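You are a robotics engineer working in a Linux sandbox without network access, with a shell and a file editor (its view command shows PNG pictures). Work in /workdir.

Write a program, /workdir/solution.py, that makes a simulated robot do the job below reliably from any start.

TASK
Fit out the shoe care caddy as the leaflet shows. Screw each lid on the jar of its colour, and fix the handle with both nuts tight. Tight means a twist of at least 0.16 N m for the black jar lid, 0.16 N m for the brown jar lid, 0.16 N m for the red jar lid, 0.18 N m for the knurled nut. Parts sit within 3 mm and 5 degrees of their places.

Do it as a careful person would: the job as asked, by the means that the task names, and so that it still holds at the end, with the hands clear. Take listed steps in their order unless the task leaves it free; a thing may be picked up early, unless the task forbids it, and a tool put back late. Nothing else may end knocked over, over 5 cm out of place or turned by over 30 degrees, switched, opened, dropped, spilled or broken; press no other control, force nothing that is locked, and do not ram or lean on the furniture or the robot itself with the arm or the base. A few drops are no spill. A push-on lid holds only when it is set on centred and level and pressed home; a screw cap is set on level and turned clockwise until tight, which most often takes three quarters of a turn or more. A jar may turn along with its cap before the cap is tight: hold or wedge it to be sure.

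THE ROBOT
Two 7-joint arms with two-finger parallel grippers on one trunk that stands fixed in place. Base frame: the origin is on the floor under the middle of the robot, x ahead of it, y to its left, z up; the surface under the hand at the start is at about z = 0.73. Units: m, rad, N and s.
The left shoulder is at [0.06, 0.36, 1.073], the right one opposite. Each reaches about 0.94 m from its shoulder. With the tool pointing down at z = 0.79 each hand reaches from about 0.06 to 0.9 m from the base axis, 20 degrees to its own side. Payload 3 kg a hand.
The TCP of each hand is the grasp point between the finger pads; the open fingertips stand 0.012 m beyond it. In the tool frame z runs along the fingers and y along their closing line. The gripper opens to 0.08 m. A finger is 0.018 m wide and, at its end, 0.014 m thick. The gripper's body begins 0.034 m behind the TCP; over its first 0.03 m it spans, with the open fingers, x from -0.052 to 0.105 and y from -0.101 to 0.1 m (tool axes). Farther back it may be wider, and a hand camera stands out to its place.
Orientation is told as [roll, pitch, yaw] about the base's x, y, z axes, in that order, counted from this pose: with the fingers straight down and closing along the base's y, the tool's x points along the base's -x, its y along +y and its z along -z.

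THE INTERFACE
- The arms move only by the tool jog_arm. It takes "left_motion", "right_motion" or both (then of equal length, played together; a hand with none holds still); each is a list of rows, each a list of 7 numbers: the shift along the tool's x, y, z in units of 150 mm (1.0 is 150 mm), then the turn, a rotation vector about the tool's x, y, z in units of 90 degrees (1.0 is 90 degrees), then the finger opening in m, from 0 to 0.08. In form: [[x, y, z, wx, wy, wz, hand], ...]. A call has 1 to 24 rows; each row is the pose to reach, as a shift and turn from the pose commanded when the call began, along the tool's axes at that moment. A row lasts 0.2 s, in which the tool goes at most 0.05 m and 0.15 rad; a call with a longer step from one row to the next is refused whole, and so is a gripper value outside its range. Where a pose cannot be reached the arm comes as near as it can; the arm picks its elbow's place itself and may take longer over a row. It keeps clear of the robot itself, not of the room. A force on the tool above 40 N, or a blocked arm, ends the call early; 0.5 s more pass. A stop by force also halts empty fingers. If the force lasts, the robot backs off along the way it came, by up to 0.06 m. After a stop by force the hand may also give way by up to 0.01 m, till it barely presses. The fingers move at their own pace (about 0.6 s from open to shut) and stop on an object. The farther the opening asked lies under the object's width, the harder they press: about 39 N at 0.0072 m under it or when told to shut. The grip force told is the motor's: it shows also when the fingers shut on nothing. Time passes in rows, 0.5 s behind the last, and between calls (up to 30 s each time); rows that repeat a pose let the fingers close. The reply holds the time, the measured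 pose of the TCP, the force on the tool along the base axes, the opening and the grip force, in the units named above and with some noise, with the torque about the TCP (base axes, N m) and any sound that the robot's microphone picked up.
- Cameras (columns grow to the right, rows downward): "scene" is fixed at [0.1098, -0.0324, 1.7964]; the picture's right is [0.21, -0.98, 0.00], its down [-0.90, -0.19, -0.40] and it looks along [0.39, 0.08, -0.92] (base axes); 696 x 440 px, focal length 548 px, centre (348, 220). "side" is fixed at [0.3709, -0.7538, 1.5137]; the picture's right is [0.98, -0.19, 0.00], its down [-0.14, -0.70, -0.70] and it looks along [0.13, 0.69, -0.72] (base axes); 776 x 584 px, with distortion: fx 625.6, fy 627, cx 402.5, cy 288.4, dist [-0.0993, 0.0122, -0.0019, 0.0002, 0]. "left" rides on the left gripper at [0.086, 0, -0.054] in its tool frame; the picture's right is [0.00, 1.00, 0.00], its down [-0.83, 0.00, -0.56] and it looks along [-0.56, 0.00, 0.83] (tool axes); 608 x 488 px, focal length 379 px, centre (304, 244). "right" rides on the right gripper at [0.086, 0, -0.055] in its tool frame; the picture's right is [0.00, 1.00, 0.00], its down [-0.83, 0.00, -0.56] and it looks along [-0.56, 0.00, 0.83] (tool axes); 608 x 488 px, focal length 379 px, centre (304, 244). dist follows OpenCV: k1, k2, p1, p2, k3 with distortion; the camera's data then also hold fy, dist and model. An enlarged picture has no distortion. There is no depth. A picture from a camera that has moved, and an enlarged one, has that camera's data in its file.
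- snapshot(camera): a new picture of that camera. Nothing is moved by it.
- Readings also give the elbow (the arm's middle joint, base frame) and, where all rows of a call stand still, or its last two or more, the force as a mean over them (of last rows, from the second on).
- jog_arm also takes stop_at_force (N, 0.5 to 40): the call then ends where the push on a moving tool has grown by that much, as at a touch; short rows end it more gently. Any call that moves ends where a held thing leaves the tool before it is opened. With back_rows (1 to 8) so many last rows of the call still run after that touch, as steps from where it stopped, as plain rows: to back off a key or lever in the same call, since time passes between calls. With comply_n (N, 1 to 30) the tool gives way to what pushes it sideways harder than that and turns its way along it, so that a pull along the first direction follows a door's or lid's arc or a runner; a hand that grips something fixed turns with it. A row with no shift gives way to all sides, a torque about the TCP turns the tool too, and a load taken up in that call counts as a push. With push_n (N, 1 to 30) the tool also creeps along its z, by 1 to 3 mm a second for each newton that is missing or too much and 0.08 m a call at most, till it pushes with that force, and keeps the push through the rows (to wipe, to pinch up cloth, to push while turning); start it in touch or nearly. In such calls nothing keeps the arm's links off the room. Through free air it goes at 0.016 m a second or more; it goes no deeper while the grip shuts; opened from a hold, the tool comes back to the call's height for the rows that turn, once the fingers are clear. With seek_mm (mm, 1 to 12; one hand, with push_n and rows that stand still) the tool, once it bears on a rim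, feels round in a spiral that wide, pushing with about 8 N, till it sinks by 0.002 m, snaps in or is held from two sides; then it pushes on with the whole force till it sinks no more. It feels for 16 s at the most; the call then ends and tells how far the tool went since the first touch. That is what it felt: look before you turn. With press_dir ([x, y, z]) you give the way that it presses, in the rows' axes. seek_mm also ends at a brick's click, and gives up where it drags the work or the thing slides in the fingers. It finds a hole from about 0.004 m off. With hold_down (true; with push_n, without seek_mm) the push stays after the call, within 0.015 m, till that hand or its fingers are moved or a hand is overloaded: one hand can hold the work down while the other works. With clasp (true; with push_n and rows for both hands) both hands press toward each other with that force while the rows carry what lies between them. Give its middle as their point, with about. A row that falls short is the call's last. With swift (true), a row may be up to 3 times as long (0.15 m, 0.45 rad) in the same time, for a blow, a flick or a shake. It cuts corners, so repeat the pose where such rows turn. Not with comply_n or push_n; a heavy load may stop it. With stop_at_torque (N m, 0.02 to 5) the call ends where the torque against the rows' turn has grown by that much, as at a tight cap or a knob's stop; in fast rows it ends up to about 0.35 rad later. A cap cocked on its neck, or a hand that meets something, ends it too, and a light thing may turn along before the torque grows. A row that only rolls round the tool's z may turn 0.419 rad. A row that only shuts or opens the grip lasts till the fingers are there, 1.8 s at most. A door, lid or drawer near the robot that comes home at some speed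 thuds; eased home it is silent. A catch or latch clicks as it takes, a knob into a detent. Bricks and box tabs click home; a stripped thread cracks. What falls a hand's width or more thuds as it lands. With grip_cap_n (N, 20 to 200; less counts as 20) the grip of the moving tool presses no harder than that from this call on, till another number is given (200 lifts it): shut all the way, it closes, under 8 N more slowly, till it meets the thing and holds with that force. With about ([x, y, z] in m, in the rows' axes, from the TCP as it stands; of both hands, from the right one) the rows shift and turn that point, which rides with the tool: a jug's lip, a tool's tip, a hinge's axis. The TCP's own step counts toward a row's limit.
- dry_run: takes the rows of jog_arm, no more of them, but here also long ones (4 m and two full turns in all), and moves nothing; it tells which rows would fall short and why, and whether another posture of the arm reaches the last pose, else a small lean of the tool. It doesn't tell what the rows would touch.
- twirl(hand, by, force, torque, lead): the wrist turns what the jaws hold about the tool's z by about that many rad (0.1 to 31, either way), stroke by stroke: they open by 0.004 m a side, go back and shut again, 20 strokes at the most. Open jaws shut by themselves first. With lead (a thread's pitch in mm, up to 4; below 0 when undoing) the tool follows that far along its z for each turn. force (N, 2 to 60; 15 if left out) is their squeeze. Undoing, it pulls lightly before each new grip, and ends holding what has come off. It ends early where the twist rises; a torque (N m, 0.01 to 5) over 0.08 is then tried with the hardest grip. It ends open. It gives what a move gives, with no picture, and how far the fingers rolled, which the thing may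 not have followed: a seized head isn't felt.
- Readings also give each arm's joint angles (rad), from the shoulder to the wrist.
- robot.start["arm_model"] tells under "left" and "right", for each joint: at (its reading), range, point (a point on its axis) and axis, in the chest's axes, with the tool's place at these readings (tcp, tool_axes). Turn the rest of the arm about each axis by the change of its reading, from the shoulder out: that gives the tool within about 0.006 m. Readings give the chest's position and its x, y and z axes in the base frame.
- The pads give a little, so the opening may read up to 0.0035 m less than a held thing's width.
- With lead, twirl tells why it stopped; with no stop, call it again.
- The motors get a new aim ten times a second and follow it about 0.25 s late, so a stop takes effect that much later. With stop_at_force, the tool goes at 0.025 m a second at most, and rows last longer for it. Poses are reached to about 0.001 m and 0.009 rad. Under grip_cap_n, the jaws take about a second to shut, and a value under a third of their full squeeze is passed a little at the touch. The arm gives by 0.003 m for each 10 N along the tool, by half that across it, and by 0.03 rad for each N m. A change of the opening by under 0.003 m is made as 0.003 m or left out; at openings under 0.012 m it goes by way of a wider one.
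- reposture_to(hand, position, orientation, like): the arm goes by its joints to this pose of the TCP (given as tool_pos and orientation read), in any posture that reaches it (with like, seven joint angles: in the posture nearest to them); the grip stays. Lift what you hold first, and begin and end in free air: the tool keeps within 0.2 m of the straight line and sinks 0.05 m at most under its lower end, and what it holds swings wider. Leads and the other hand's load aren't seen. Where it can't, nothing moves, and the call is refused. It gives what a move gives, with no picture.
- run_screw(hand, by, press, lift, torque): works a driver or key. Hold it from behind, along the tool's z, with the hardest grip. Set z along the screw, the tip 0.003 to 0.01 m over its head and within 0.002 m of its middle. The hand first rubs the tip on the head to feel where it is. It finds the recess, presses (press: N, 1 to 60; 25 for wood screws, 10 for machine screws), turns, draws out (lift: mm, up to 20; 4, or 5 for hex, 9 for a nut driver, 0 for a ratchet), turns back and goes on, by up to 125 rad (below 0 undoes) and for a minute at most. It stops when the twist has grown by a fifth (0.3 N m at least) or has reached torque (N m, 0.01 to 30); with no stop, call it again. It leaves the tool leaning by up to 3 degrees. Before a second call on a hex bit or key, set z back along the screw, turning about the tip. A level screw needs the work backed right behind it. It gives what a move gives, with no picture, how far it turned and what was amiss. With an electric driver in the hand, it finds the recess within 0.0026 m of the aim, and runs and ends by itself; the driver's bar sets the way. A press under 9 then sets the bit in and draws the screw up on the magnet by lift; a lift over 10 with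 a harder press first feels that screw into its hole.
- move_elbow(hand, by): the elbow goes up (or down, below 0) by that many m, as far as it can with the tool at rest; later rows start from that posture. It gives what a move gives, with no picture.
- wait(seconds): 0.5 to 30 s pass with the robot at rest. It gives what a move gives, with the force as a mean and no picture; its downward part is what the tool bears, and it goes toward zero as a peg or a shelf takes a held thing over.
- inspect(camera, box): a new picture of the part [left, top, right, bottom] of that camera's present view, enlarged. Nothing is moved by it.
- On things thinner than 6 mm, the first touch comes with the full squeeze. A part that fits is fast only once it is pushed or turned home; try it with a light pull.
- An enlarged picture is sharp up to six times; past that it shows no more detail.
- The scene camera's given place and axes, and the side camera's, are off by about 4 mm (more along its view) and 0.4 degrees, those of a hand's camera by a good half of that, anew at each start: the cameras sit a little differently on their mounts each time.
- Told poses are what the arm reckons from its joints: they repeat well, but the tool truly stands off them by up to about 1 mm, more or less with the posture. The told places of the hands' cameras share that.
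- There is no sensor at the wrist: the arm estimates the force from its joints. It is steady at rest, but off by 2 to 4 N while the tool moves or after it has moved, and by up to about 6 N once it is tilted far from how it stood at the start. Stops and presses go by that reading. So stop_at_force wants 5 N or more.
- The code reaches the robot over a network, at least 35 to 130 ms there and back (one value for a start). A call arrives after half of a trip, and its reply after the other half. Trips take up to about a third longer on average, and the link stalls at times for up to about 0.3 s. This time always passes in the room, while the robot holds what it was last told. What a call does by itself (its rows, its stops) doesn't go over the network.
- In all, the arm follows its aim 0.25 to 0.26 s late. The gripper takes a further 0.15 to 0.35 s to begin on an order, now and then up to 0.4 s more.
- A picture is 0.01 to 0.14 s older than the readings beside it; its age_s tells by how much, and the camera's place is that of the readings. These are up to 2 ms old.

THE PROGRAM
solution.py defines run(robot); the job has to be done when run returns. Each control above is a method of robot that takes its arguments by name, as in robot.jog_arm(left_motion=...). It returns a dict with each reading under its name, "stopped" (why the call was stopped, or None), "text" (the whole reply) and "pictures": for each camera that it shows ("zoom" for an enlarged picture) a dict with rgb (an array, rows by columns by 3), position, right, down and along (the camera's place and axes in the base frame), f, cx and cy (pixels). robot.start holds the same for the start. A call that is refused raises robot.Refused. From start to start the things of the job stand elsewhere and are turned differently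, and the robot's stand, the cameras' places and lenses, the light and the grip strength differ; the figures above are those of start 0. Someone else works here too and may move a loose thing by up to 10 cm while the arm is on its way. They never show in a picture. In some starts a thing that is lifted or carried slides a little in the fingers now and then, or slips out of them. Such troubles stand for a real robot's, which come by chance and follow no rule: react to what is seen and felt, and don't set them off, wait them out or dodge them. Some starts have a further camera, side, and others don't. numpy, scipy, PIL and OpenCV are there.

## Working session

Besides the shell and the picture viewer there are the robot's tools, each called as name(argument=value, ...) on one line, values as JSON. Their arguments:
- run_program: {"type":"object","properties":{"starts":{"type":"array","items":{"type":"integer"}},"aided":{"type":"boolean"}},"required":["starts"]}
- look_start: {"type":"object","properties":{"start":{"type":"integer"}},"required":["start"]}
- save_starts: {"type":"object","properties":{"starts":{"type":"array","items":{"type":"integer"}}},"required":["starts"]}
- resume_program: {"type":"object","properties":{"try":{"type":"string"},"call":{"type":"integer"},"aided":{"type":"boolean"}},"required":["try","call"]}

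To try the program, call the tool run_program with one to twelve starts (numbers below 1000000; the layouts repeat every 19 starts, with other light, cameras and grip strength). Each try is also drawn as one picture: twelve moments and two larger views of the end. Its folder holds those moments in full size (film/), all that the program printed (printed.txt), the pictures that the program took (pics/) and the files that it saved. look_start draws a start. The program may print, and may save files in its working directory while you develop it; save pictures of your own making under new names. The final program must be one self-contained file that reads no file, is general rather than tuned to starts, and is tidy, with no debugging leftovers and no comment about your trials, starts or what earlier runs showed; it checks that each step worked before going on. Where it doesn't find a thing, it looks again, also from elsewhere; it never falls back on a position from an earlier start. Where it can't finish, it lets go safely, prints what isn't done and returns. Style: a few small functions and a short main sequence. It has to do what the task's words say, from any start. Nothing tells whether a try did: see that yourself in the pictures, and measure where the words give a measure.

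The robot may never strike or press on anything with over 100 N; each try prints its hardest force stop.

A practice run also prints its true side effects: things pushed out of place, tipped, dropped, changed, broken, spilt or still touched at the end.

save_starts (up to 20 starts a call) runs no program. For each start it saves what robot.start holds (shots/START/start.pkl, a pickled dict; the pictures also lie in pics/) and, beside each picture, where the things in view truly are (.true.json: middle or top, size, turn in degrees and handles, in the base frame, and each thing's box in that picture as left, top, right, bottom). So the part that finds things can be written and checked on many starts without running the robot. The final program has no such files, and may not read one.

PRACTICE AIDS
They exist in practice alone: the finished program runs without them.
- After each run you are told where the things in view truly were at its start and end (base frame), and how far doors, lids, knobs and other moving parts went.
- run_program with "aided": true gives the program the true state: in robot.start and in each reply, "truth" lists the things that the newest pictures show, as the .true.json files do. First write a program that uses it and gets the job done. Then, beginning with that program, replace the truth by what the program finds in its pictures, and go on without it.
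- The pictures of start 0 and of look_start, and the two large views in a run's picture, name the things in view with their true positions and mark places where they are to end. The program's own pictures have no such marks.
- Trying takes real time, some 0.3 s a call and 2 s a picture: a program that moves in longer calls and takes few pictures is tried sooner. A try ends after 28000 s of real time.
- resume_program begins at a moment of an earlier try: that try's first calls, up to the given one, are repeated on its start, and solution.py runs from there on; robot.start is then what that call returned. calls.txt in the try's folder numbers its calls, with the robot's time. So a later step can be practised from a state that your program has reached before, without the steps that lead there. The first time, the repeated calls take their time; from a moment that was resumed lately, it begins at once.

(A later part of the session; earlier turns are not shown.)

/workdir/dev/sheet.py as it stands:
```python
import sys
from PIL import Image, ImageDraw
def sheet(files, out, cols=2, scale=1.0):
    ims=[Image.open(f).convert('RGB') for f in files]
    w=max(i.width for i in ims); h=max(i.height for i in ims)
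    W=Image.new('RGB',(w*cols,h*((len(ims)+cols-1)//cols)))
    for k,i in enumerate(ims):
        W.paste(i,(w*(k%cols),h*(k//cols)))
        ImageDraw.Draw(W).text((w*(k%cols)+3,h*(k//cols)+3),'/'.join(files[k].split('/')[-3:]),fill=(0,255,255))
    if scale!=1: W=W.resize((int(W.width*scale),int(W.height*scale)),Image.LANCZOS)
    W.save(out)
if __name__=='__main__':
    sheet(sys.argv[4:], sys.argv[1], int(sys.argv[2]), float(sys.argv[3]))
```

View /workdir/pics/a.png

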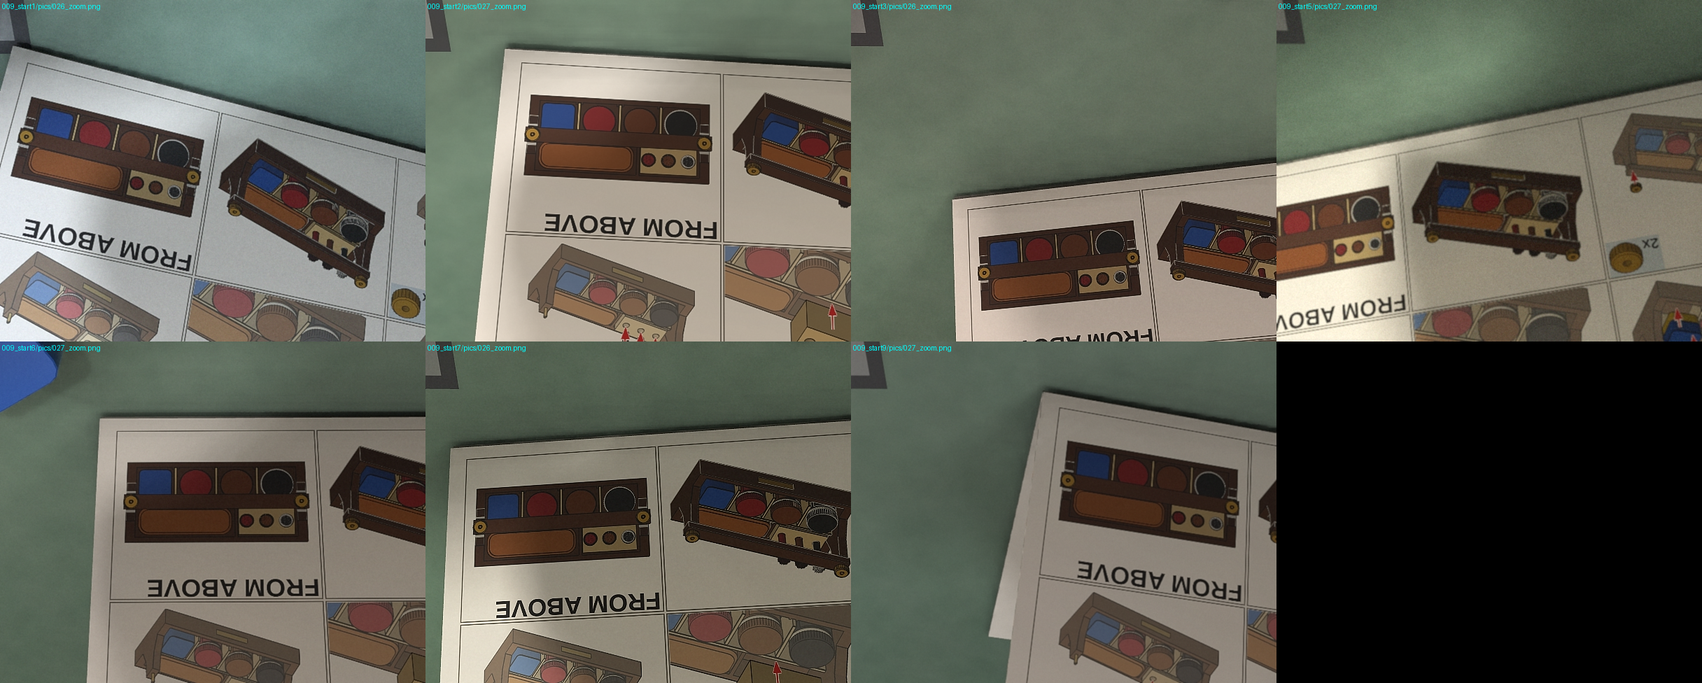

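run_program(starts=[4,8,10,11,12,13,14,15,16,17,18], aided=true)

```text
start 4: the program ran to its end; ended at 74 s after 57 calls; force stops 0; side effects: none; picture: runs/010_start4/film.png
truly, at the start (base frame, m): long divider middle [0.441, 0.091, 0.763], turned -90.0 degrees; short divider middle [0.473, -0.114, 0.763], turned -90.0 degrees; short divider middle [0.473, -0.156, 0.763], turned -90.0 degrees; short divider middle [0.473, -0.198, 0.763], turned -90.0 degrees; black cream jar middle [0.698, 0.459, 0.76], turned 4.0 degrees; black cream dauber middle [0.388, -0.134, 0.789], turned -90.0 degrees; brown cream jar middle [0.525, 0.469, 0.766], turned -107.0 degrees; brown cream dauber middle [0.388, -0.189, 0.789], turned -90.0 degrees; red cream jar middle [0.358, 0.403, 0.766], turned -88.0 degrees; red cream dauber middle [0.388, -0.244, 0.789], turned -90.0 degrees; dauber block middle [0.558, -0.154, 0.763], turned -90.0 degrees; shine sponge middle [0.715, 0.049, 0.754], turned 52.0 degrees; horsehair brush middle [0.692, -0.261, 0.761], turned 15.0 degrees; caddy handle middle [0.385, 0.091, 0.748], turned -90.0 degrees; black jar lid middle [0.651, 0.324, 0.748], turned -172.0 degrees; brown jar lid middle [0.542, 0.294, 0.748], turned -13.0 degrees
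truly, at the end (base frame, m): long divider middle [0.441, 0.091, 0.763], turned -90.0 degrees; short divider middle [0.473, -0.114, 0.763], turned -90.0 degrees; short divider middle [0.473, -0.156, 0.763], turned -90.0 degrees; short divider middle [0.473, -0.198, 0.763], turned -90.0 degrees; black cream jar middle [0.698, 0.459, 0.76], turned 4.0 degrees; black cream dauber middle [0.388, -0.134, 0.789], turned -90.0 degrees; brown cream jar middle [0.525, 0.469, 0.766], turned -107.0 degrees; brown cream dauber middle [0.388, -0.189, 0.789], turned -90.0 degrees; red cream jar middle [0.358, 0.403, 0.766], turned -88.0 degrees; red cream dauber middle [0.388, -0.244, 0.789], turned -90.0 degrees; dauber block middle [0.558, -0.154, 0.763], turned -90.0 degrees; shine sponge middle [0.715, 0.049, 0.754], turned 52.0 degrees; horsehair brush middle [0.692, -0.261, 0.761], turned 15.0 degrees; caddy handle middle [0.385, 0.091, 0.748], turned -90.0 degrees; black jar lid middle [0.651, 0.324, 0.748], turned -172.0 degrees; brown jar lid middle [0.542, 0.294, 0.748], turned -13.0 degrees
['shine sponge', 'horsehair brush', 'caddy handle', 'black jar lid', 'brown jar lid'] 16

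start 8: the program ran to its end; ended at 73 s after 57 calls; force stops 0; side effects: none; picture: runs/010_start8/film.png
truly, at the start (base frame, m): long divider middle [0.341, 0.091, 0.763], turned -90.0 degrees; short divider middle [0.373, -0.114, 0.763], turned -90.0 degrees; short divider middle [0.373, -0.156, 0.763], turned -90.0 degrees; short divider middle [0.373, -0.198, 0.763], turned -90.0 degrees; black cream jar middle [0.6, 0.465, 0.76], turned 3.0 degrees; black cream dauber middle [0.288, -0.134, 0.789], turned -90.0 degrees; brown cream jar middle [0.416, 0.415, 0.766], turned 167.0 degrees; brown cream dauber middle [0.288, -0.189, 0.789], turned -90.0 degrees; red cream jar middle [0.308, 0.447, 0.766], turned -173.0 degrees; red cream dauber middle [0.288, -0.244, 0.789], turned -90.0 degrees; dauber block middle [0.455, -0.13, 0.763], turned 101.0 degrees; shine sponge middle [0.625, 0.011, 0.754], turned -161.0 degrees; horsehair brush middle [0.473, -0.261, 0.763], turned 0.0 degrees; caddy handle middle [0.285, 0.091, 0.748], turned -90.0 degrees; black jar lid middle [0.518, 0.384, 0.748], turned 73.0 degrees; brown jar lid middle [0.438, 0.336, 0.748], turned -90.0 degrees
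truly, at the end (base frame, m): long divider middle [0.341, 0.091, 0.763], turned -90.0 degrees; short divider middle [0.373, -0.114, 0.763], turned -90.0 degrees; short divider middle [0.373, -0.156, 0.763], turned -90.0 degrees; short divider middle [0.373, -0.198, 0.763], turned -90.0 degrees; black cream jar middle [0.6, 0.465, 0.76], turned 3.0 degrees; black cream dauber middle [0.288, -0.134, 0.789], turned -90.0 degrees; brown cream jar middle [0.416, 0.415, 0.766], turned 167.0 degrees; brown cream dauber middle [0.288, -0.189, 0.789], turned -90.0 degrees; red cream jar middle [0.308, 0.447, 0.766], turned -173.0 degrees; red cream dauber middle [0.288, -0.244, 0.789], turned -90.0 degrees; dauber block middle [0.455, -0.13, 0.763], turned 101.0 degrees; shine sponge middle [0.625, 0.011, 0.754], turned -161.0 degrees; horsehair brush middle [0.473, -0.261, 0.763], turned 0.0 degrees; caddy handle middle [0.285, 0.091, 0.748], turned -90.0 degrees; black jar lid middle [0.518, 0.384, 0.748], turned 73.0 degrees; brown jar lid middle [0.438, 0.336, 0.748], turned -90.0 degrees
['shine sponge', 'horsehair brush', 'caddy handle', 'black jar lid', 'brown jar lid'] 16

start 10: the program ran to its end; ended at 80 s after 57 calls; force stops 0; side effects: none; picture: runs/010_start10/film.png
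truly, at the start (base frame, m): long divider middle [0.491, -0.059, 0.763], turned -90.0 degrees; short divider middle [0.523, -0.264, 0.763], turned -90.0 degrees; short divider middle [0.523, -0.306, 0.763], turned -90.0 degrees; short divider middle [0.523, -0.348, 0.763], turned -90.0 degrees; black cream jar middle [0.745, 0.303, 0.761], turned 34.0 degrees; black cream dauber middle [0.438, -0.284, 0.789], turned -90.0 degrees; brown cream jar middle [0.591, 0.325, 0.766], turned -50.0 degrees; brown cream dauber middle [0.438, -0.339, 0.789], turned -90.0 degrees; red cream jar middle [0.5, 0.305, 0.766], turned 76.0 degrees; red cream dauber middle [0.438, -0.394, 0.789], turned -90.0 degrees; dauber block middle [0.777, -0.069, 0.752], turned -151.0 degrees; shine sponge middle [0.749, -0.295, 0.76], turned 7.0 degrees; horsehair brush middle [0.652, -0.406, 0.763], turned -6.0 degrees; caddy handle middle [0.435, -0.059, 0.748], turned -90.0 degrees; black jar lid middle [0.709, 0.152, 0.748], turned -113.0 degrees; brown jar lid middle [0.588, 0.186, 0.748], turned -90.0 degrees
truly, at the end (base frame, m): long divider middle [0.491, -0.059, 0.763], turned -90.0 degrees; short divider middle [0.523, -0.264, 0.763], turned -90.0 degrees; short divider middle [0.523, -0.306, 0.763], turned -90.0 degrees; short divider middle [0.523, -0.348, 0.763], turned -90.0 degrees; black cream jar middle [0.745, 0.303, 0.761], turned 34.0 degrees; black cream dauber middle [0.438, -0.284, 0.789], turned -90.0 degrees; brown cream jar middle [0.591, 0.325, 0.766], turned -50.0 degrees; brown cream dauber middle [0.438, -0.339, 0.789], turned -90.0 degrees; red cream jar middle [0.5, 0.305, 0.766], turned 76.0 degrees; red cream dauber middle [0.438, -0.394, 0.789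], turned -90.0 degrees; dauber block middle [0.777, -0.069, 0.752], turned -151.0 degrees; shine sponge middle [0.749, -0.295, 0.76], turned 7.0 degrees; horsehair brush middle [0.652, -0.406, 0.763], turned -6.0 degrees; caddy handle middle [0.435, -0.059, 0.748], turned -90.0 degrees; black jar lid middle [0.709, 0.152, 0.748], turned -113.0 degrees; brown jar lid middle [0.588, 0.186, 0.748], turned -90.0 degrees
['shine sponge', 'horsehair brush', 'caddy handle', 'black jar lid', 'brown jar lid'] 16

start 11: the program ran to its end; ended at 80 s after 57 calls; force stops 0; side effects: none; picture: runs/010_start11/film.png
truly, at the start (base frame, m): long divider middle [0.391, -0.059, 0.763], turned -90.0 degrees; short divider middle [0.423, -0.264, 0.763], turned -90.0 degrees; short divider middle [0.423, -0.306, 0.763], turned -90.0 degrees; short divider middle [0.423, -0.348, 0.763], turned -90.0 degrees; black cream jar middle [0.578, 0.286, 0.766], turned -90.0 degrees; black cream dauber middle [0.338, -0.284, 0.789], turned -90.0 degrees; brown cream jar middle [0.481, 0.298, 0.766], turned 4.0 degrees; brown cream dauber middle [0.338, -0.339, 0.789], turned -90.0 degrees; red cream jar middle [0.389, 0.318, 0.766], turned 38.0 degrees; red cream dauber middle [0.338, -0.394, 0.789], turned -90.0 degrees; dauber block middle [0.435, -0.428, 0.763], turned 2.0 degrees; shine sponge middle [0.653, -0.239, 0.759], turned 88.0 degrees; horsehair brush middle [0.613, -0.413, 0.763], turned 20.0 degrees; caddy handle middle [0.318, -0.09, 0.748], turned -99.0 degrees; black jar lid middle [0.642, 0.074, 0.743], turned 18.0 degrees; brown jar lid middle [0.488, 0.186, 0.748], turned -90.0 degrees
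truly, at the end (base frame, m): long divider middle [0.391, -0.059, 0.763], turned -90.0 degrees; short divider middle [0.423, -0.264, 0.763], turned -90.0 degrees; short divider middle [0.423, -0.306, 0.763], turned -90.0 degrees; short divider middle [0.423, -0.348, 0.763], turned -90.0 degrees; black cream jar middle [0.578, 0.286, 0.766], turned -90.0 degrees; black cream dauber middle [0.338, -0.284, 0.789], turned -90.0 degrees; brown cream jar middle [0.481, 0.298, 0.766], turned 4.0 degrees; brown cream dauber middle [0.338, -0.339, 0.789], turned -90.0 degrees; red cream jar middle [0.389, 0.318, 0.766], turned 38.0 degrees; red cream dauber middle [0.338, -0.394, 0.789], turned -90.0 degrees; dauber block middle [0.435, -0.428, 0.763], turned 2.0 degrees; shine sponge middle [0.653, -0.239, 0.759], turned 88.0 degrees; horsehair brush middle [0.613, -0.413, 0.763], turned 20.0 degrees; caddy handle middle [0.318, -0.09, 0.748], turned -99.0 degrees; black jar lid middle [0.642, 0.074, 0.743], turned 18.0 degrees; brown jar lid middle [0.488, 0.186, 0.748], turned -90.0 degrees
['shine sponge', 'horsehair brush', 'caddy handle', 'black jar lid', 'brown jar lid'] 16

start 12: the program crashed; ended at 53 s after 38 calls; force stops 0; side effects: none; picture: runs/010_start12/film.png
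truly, at the start (base frame, m): long divider middle [0.541, -0.059, 0.763], turned -90.0 degrees; short divider middle [0.573, -0.264, 0.763], turned -90.0 degrees; short divider middle [0.573, -0.306, 0.763], turned -90.0 degrees; short divider middle [0.573, -0.348, 0.763], turned -90.0 degrees; black cream jar middle [0.791, 0.285, 0.761], turned 81.0 degrees; black cream dauber middle [0.488, -0.284, 0.789], turned -90.0 degrees; brown cream jar middle [0.671, 0.267, 0.766], turned -166.0 degrees; brown cream dauber middle [0.488, -0.339, 0.789], turned -90.0 degrees; red cream jar middle [0.486, 0.309, 0.766], turned -55.0 degrees; red cream dauber middle [0.488, -0.394, 0.789], turned -90.0 degrees; dauber block middle [0.658, -0.304, 0.763], turned -90.0 degrees; shine sponge middle [0.8, -0.219, 0.759], turned 1.0 degrees; horsehair brush middle [0.673, -0.411, 0.763], turned 0.0 degrees; caddy handle middle [0.485, -0.059, 0.748], turned -90.0 degrees; black jar lid middle [0.762, 0.158, 0.748], turned 116.0 degrees; brown jar lid middle [0.663, 0.166, 0.748], turned 104.0 degrees
truly, at the end (base frame, m): long divider middle [0.541, -0.059, 0.763], turned -90.0 degrees; short divider middle [0.573, -0.264, 0.763], turned -90.0 degrees; short divider middle [0.573, -0.306, 0.763], turned -90.0 degrees; short divider middle [0.573, -0.348, 0.763], turned -90.0 degrees; black cream jar middle [0.791, 0.285, 0.761], turned 81.0 degrees; black cream dauber middle [0.488, -0.284, 0.789], turned -90.0 degrees; brown cream jar middle [0.671, 0.267, 0.766], turned -166.0 degrees; brown cream dauber middle [0.488, -0.339, 0.789], turned -90.0 degrees; red cream jar middle [0.486, 0.309, 0.766], turned -55.0 degrees; red cream dauber middle [0.488, -0.394, 0.789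], turned -90.0 degrees; dauber block middle [0.658, -0.304, 0.763], turned -90.0 degrees; shine sponge middle [0.8, -0.219, 0.759], turned 1.0 degrees; horsehair brush middle [0.673, -0.411, 0.763], turned 0.0 degrees; caddy handle middle [0.485, -0.059, 0.748], turned -90.0 degrees; black jar lid middle [0.762, 0.158, 0.748], turned 116.0 degrees; brown jar lid middle [0.663, 0.166, 0.748], turned 104.0 degrees
Traceback (most recent call last):
  File "solution.py", line 159, in run
    go(A,pose([x+dx,y+dy,z],downward(yaw,pitch))); snap(A,'caddy')
    ~~^^^^^^^^^^^^^^^^^^^^^^^^^^^^^^^^^^^^^^^^^^^
  File "solution.py", line 148, in go
    A.swing(T)
    ~~~~~~~^^^
  File "solution.py", line 135, in swing
    raise Trouble(f"the {self.side} hand cannot reach {goal[:3, 3].round(3)}")
<run_path>.Trouble: the left hand cannot reach [ 0.658 -0.059  0.95 ]

start 13: the program ran to its end; ended at 73 s after 57 calls; force stops 0; side effects: none; picture: runs/010_start13/film.png
truly, at the start (base frame, m): long divider middle [0.391, -0.009, 0.763], turned -90.0 degrees; short divider middle [0.423, -0.214, 0.763], turned -90.0 degrees; short divider middle [0.423, -0.256, 0.763], turned -90.0 degrees; short divider middle [0.423, -0.298, 0.763], turned -90.0 degrees; black cream jar middle [0.644, 0.315, 0.761], turned -153.0 degrees; black cream dauber middle [0.338, -0.234, 0.789], turned -90.0 degrees; brown cream jar middle [0.495, 0.366, 0.766], turned 44.0 degrees; brown cream dauber middle [0.338, -0.289, 0.789], turned -90.0 degrees; red cream jar middle [0.398, 0.336, 0.766], turned -90.0 degrees; red cream dauber middle [0.338, -0.344, 0.789], turned -90.0 degrees; dauber block middle [0.508, -0.254, 0.763], turned -90.0 degrees; shine sponge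 middle [0.668, -0.112, 0.754], turned -124.0 degrees; horsehair brush middle [0.523, -0.361, 0.763], turned 0.0 degrees; caddy handle middle [0.333, 0.015, 0.748], turned -90.0 degrees; black jar lid middle [0.585, 0.193, 0.748], turned -14.0 degrees; brown jar lid middle [0.488, 0.236, 0.748], turned -90.0 degrees
truly, at the end (base frame, m): long divider middle [0.391, -0.009, 0.763], turned -90.0 degrees; short divider middle [0.423, -0.214, 0.763], turned -90.0 degrees; short divider middle [0.423, -0.256, 0.763], turned -90.0 degrees; short divider middle [0.423, -0.298, 0.763], turned -90.0 degrees; black cream jar middle [0.644, 0.315, 0.761], turned -153.0 degrees; black cream dauber middle [0.338, -0.234, 0.789], turned -90.0 degrees; brown cream jar middle [0.495, 0.366, 0.766], turned 44.0 degrees; brown cream dauber middle [0.338, -0.289, 0.789], turned -90.0 degrees; red cream jar middle [0.398, 0.336, 0.766], turned -90.0 degrees; red cream dauber middle [0.338, -0.344, 0.789], turned -90.0 degrees; dauber block middle [0.508, -0.254, 0.763], turned -90.0 degrees; shine sponge middle [0.668, -0.112, 0.754], turned -124.0 degrees; horsehair brush middle [0.523, -0.361, 0.763], turned 0.0 degrees; caddy handle middle [0.333, 0.015, 0.748], turned -90.0 degrees; black jar lid middle [0.585, 0.193, 0.748], turned -14.0 degrees; brown jar lid middle [0.488, 0.236, 0.748], turned -90.0 degrees
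['shine sponge', 'horsehair brush', 'caddy handle', 'black jar lid', 'brown jar lid'] 16

start 14: the program ran to its end; ended at 78 s after 57 calls; force stops 0; side effects: none; picture: runs/010_start14/film.png
truly, at the start (base frame, m): long divider middle [0.441, -0.009, 0.763], turned -90.0 degrees; short divider middle [0.473, -0.214, 0.763], turned -90.0 degrees; short divider middle [0.473, -0.256, 0.763], turned -90.0 degrees; short divider middle [0.473, -0.298, 0.763], turned -90.0 degrees; black cream jar middle [0.654, 0.38, 0.766], turned 26.0 degrees; black cream dauber middle [0.388, -0.234, 0.789], turned -90.0 degrees; brown cream jar middle [0.559, 0.302, 0.766], turned 82.0 degrees; brown cream dauber middle [0.388, -0.289, 0.789], turned -90.0 degrees; red cream jar middle [0.477, 0.302, 0.766], turned 2.0 degrees; red cream dauber middle [0.388, -0.344, 0.789], turned -90.0 degrees; dauber block middle [0.558, -0.254, 0.763], turned -90.0 degrees; shine sponge middle [0.727, -0.163, 0.754], turned -64.0 degrees; horsehair brush middle [0.689, -0.309, 0.762], turned 36.0 degrees; caddy handle middle [0.385, -0.009, 0.748], turned -90.0 degrees; black jar lid middle [0.685, 0.187, 0.745], turned -102.0 degrees; brown jar lid middle [0.601, 0.224, 0.748], turned 17.0 degrees
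truly, at the end (base frame, m): long divider middle [0.441, -0.009, 0.763], turned -90.0 degrees; short divider middle [0.473, -0.214, 0.763], turned -90.0 degrees; short divider middle [0.473, -0.256, 0.763], turned -90.0 degrees; short divider middle [0.473, -0.298, 0.763], turned -90.0 degrees; black cream jar middle [0.654, 0.38, 0.766], turned 26.0 degrees; black cream dauber middle [0.388, -0.234, 0.789], turned -90.0 degrees; brown cream jar middle [0.559, 0.302, 0.766], turned 82.0 degrees; brown cream dauber middle [0.388, -0.289, 0.789], turned -90.0 degrees; red cream jar middle [0.477, 0.302, 0.766], turned 2.0 degrees; red cream dauber middle [0.388, -0.344, 0.789], turned -90.0 degrees; dauber block middle [0.558, -0.254, 0.763], turned -90.0 degrees; shine sponge middle [0.727, -0.163, 0.754], turned -64.0 degrees; horsehair brush middle [0.689, -0.309, 0.762], turned 36.0 degrees; caddy handle middle [0.385, -0.009, 0.748], turned -90.0 degrees; black jar lid middle [0.685, 0.187, 0.745], turned -102.0 degrees; brown jar lid middle [0.601, 0.224, 0.748], turned 17.0 degrees
['shine sponge', 'horsehair brush', 'caddy handle', 'black jar lid', 'brown jar lid'] 16

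start 15: the program ran to its end; ended at 74 s after 57 calls; force stops 0; side effects: none; picture: runs/010_start15/film.png
truly, at the start (base frame, m): long divider middle [0.341, 0.041, 0.763], turned -90.0 degrees; short divider middle [0.373, -0.164, 0.763], turned -90.0 degrees; short divider middle [0.373, -0.206, 0.763], turned -90.0 degrees; short divider middle [0.373, -0.248, 0.763], turned -90.0 degrees; black cream jar middle [0.522, 0.448, 0.761], turned 63.0 degrees; black cream dauber middle [0.288, -0.184, 0.789], turned -90.0 degrees; brown cream jar middle [0.438, 0.386, 0.766], turned -90.0 degrees; brown cream dauber middle [0.288, -0.239, 0.789], turned -90.0 degrees; red cream jar middle [0.31, 0.424, 0.766], turned 172.0 degrees; red cream dauber middle [0.288, -0.294, 0.789], turned -90.0 degrees; dauber block middle [0.458, -0.204, 0.763], turned -90.0 degrees; shine sponge middle [0.614, 0.066, 0.754], turned -76.0 degrees; horsehair brush middle [0.473, -0.311, 0.763], turned 0.0 degrees; caddy handle middle [0.285, 0.041, 0.748], turned -90.0 degrees; black jar lid middle [0.528, 0.286, 0.748], turned -90.0 degrees; brown jar lid middle [0.44, 0.304, 0.748], turned -27.0 degrees
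truly, at the end (base frame, m): long divider middle [0.341, 0.041, 0.763], turned -90.0 degrees; short divider middle [0.373, -0.164, 0.763], turned -90.0 degrees; short divider middle [0.373, -0.206, 0.763], turned -90.0 degrees; short divider middle [0.373, -0.248, 0.763], turned -90.0 degrees; black cream jar middle [0.522, 0.448, 0.761], turned 63.0 degrees; black cream dauber middle [0.288, -0.184, 0.789], turned -90.0 degrees; brown cream jar middle [0.438, 0.386, 0.766], turned -90.0 degrees; brown cream dauber middle [0.288, -0.239, 0.789], turned -90.0 degrees; red cream jar middle [0.31, 0.424, 0.766], turned 172.0 degrees; red cream dauber middle [0.288, -0.294, 0.789], turned -90.0 degrees; dauber block middle [0.458, -0.204, 0.763], turned -90.0 degrees; shine sponge middle [0.614, 0.066, 0.754], turned -76.0 degrees; horsehair brush middle [0.473, -0.311, 0.763], turned 0.0 degrees; caddy handle middle [0.285, 0.041, 0.748], turned -90.0 degrees; black jar lid middle [0.528, 0.286, 0.748], turned -90.0 degrees; brown jar lid middle [0.44, 0.304, 0.748], turned -27.0 degrees
['shine sponge', 'horsehair brush', 'caddy handle', 'black jar lid', 'brown jar lid'] 16

start 16: the program ran to its end; ended at 77 s after 57 calls; force stops 0; side effects: none; picture: runs/010_start16/film.png
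truly, at the start (base frame, m): long divider middle [0.491, -0.009, 0.763], turned -90.0 degrees; short divider middle [0.523, -0.214, 0.763], turned -90.0 degrees; short divider middle [0.523, -0.256, 0.763], turned -90.0 degrees; short divider middle [0.523, -0.298, 0.763], turned -90.0 degrees; black cream jar middle [0.711, 0.394, 0.762], turned -22.0 degrees; black cream dauber middle [0.438, -0.234, 0.789], turned -90.0 degrees; brown cream jar middle [0.597, 0.364, 0.766], turned 69.0 degrees; brown cream dauber middle [0.438, -0.289, 0.789], turned -90.0 degrees; red cream jar middle [0.498, 0.336, 0.766], turned -90.0 degrees; red cream dauber middle [0.438, -0.344, 0.789], turned -90.0 degrees; dauber block middle [0.608, -0.254, 0.763], turned -90.0 degrees; shine sponge middle [0.776, -0.254, 0.754], turned 57.0 degrees; horsehair brush middle [0.634, -0.361, 0.763], turned -171.0 degrees; caddy handle middle [0.435, -0.009, 0.748], turned -90.0 degrees; black jar lid middle [0.678, 0.236, 0.748], turned -90.0 degrees; brown jar lid middle [0.579, 0.222, 0.748], turned 162.0 degrees
truly, at the end (base frame, m): long divider middle [0.491, -0.009, 0.763], turned -90.0 degrees; short divider middle [0.523, -0.214, 0.763], turned -90.0 degrees; short divider middle [0.523, -0.256, 0.763], turned -90.0 degrees; short divider middle [0.523, -0.298, 0.763], turned -90.0 degrees; black cream jar middle [0.711, 0.394, 0.762], turned -22.0 degrees; black cream dauber middle [0.438, -0.234, 0.789], turned -90.0 degrees; brown cream jar middle [0.597, 0.364, 0.766], turned 69.0 degrees; brown cream dauber middle [0.438, -0.289, 0.789], turned -90.0 degrees; red cream jar middle [0.498, 0.336, 0.766], turned -90.0 degrees; red cream dauber middle [0.438, -0.344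, 0.789], turned -90.0 degrees; dauber block middle [0.608, -0.254, 0.763], turned -90.0 degrees; shine sponge middle [0.776, -0.254, 0.754], turned 57.0 degrees; horsehair brush middle [0.634, -0.361, 0.763], turned -171.0 degrees; caddy handle middle [0.435, -0.009, 0.748], turned -90.0 degrees; black jar lid middle [0.678, 0.236, 0.748], turned -90.0 degrees; brown jar lid middle [0.579, 0.222, 0.748], turned 162.0 degrees
['shine sponge', 'horsehair brush', 'caddy handle', 'black jar lid', 'brown jar lid'] 16

start 17: the program ran to its end; ended at 75 s after 57 calls; force stops 0; side effects: none; picture: runs/010_start17/film.png
truly, at the start (base frame, m): long divider middle [0.491, -0.009, 0.763], turned -90.0 degrees; short divider middle [0.523, -0.214, 0.763], turned -90.0 degrees; short divider middle [0.523, -0.256, 0.763], turned -90.0 degrees; short divider middle [0.523, -0.298, 0.763], turned -90.0 degrees; black cream jar middle [0.721, 0.339, 0.766], turned -145.0 degrees; black cream dauber middle [0.438, -0.234, 0.789], turned -90.0 degrees; brown cream jar middle [0.591, 0.358, 0.766], turned -154.0 degrees; brown cream dauber middle [0.438, -0.289, 0.789], turned -90.0 degrees; red cream jar middle [0.49, 0.365, 0.766], turned -156.0 degrees; red cream dauber middle [0.438, -0.344, 0.789], turned -90.0 degrees; dauber block middle [0.608, -0.254, 0.763], turned -90.0 degrees; shine sponge middle [0.764, -0.191, 0.754], turned 39.0 degrees; horsehair brush middle [0.623, -0.361, 0.763], turned 0.0 degrees; caddy handle middle [0.435, -0.009, 0.748], turned -90.0 degrees; black jar lid middle [0.704, 0.235, 0.748], turned -157.0 degrees; brown jar lid middle [0.585, 0.221, 0.748], turned -15.0 degrees
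truly, at the end (base frame, m): long divider middle [0.491, -0.009, 0.763], turned -90.0 degrees; short divider middle [0.523, -0.214, 0.763], turned -90.0 degrees; short divider middle [0.523, -0.256, 0.763], turned -90.0 degrees; short divider middle [0.523, -0.298, 0.763], turned -90.0 degrees; black cream jar middle [0.721, 0.339, 0.766], turned -145.0 degrees; black cream dauber middle [0.438, -0.234, 0.789], turned -90.0 degrees; brown cream jar middle [0.591, 0.358, 0.766], turned -154.0 degrees; brown cream dauber middle [0.438, -0.289, 0.789], turned -90.0 degrees; red cream jar middle [0.49, 0.365, 0.766], turned -156.0 degrees; red cream dauber middle [0.438, -0.344, 0.789], turned -90.0 degrees; dauber block middle [0.608, -0.254, 0.763], turned -90.0 degrees; shine sponge middle [0.764, -0.191, 0.754], turned 39.0 degrees; horsehair brush middle [0.623, -0.361, 0.763], turned 0.0 degrees; caddy handle middle [0.435, -0.009, 0.748], turned -90.0 degrees; black jar lid middle [0.704, 0.235, 0.748], turned -157.0 degrees; brown jar lid middle [0.585, 0.221, 0.748], turned -15.0 degrees
['shine sponge', 'horsehair brush', 'caddy handle', 'black jar lid', 'brown jar lid'] 16

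start 18: the program crashed; ended at 52 s after 38 calls; force stops 0; side effects: none; picture: runs/010_start18/film.png
truly, at the start (base frame, m): long divider middle [0.541, -0.059, 0.763], turned -90.0 degrees; short divider middle [0.573, -0.264, 0.763], turned -90.0 degrees; short divider middle [0.573, -0.306, 0.763], turned -90.0 degrees; short divider middle [0.573, -0.348, 0.763], turned -90.0 degrees; black cream jar middle [0.714, 0.311, 0.766], turned 160.0 degrees; black cream dauber middle [0.488, -0.284, 0.789], turned -90.0 degrees; brown cream jar middle [0.638, 0.286, 0.766], turned -90.0 degrees; brown cream dauber middle [0.488, -0.339, 0.789], turned -90.0 degrees; red cream jar middle [0.555, 0.263, 0.766], turned -176.0 degrees; red cream dauber middle [0.488, -0.394, 0.789], turned -90.0 degrees; dauber block middle [0.752, -0.425, 0.763], turned 84.0 degrees; shine sponge middle [0.791, -0.277, 0.761], turned -166.0 degrees; horsehair brush middle [0.601, -0.413, 0.763], turned -8.0 degrees; caddy handle middle [0.485, -0.059, 0.748], turned -90.0 degrees; black jar lid middle [0.779, 0.217, 0.746], turned -95.0 degrees; brown jar lid middle [0.641, 0.151, 0.748], turned 164.0 degrees
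truly, at the end (base frame, m): long divider middle [0.541, -0.059, 0.763], turned -90.0 degrees; short divider middle [0.573, -0.264, 0.763], turned -90.0 degrees; short divider middle [0.573, -0.306, 0.763], turned -90.0 degrees; short divider middle [0.573, -0.348, 0.763], turned -90.0 degrees; black cream jar middle [0.714, 0.311, 0.766], turned 160.0 degrees; black cream dauber middle [0.488, -0.284, 0.789], turned -90.0 degrees; brown cream jar middle [0.638, 0.286, 0.766], turned -90.0 degrees; brown cream dauber middle [0.488, -0.339, 0.789], turned -90.0 degrees; red cream jar middle [0.555, 0.263, 0.766], turned -176.0 degrees; red cream dauber middle [0.488, -0.394, 0.789], turned -90.0 degrees; dauber block middle [0.752, -0.425, 0.763], turned 84.0 degrees; shine sponge middle [0.791, -0.277, 0.761], turned -166.0 degrees; horsehair brush middle [0.601, -0.413, 0.763], turned -8.0 degrees; caddy handle middle [0.485, -0.059, 0.748], turned -90.0 degrees; black jar lid middle [0.779, 0.217, 0.746], turned -95.0 degrees; brown jar lid middle [0.641, 0.151, 0.748], turned 164.0 degrees
Traceback (most recent call last):
  File "solution.py", line 159, in run
    go(A,pose([x+dx,y+dy,z],downward(yaw,pitch))); snap(A,'caddy')
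    ~~^^^^^^^^^^^^^^^^^^^^^^^^^^^^^^^^^^^^^^^^^^^
  File "solution.py", line 148, in go
    A.swing(T)
    ~~~~~~~^^^
  File "solution.py", line 135, in swing
    raise Trouble(f"the {self.side} hand cannot reach {goal[:3, 3].round(3)}")
<run_path>.Trouble: the left hand cannot reach [ 0.658 -0.059  0.95 ]
```

```bash
cd /workdir && ls runs/0{08,09,10}_*/survey.pkl | wc -l && python3 dev/sheet.py pics/a.png 6 0.5 $(for d in runs/0{08,09,10}_*; do [ -f $d/survey.pkl ] && ls $d/pics/*_left.png | tail -1; done)
```

```text
17
```

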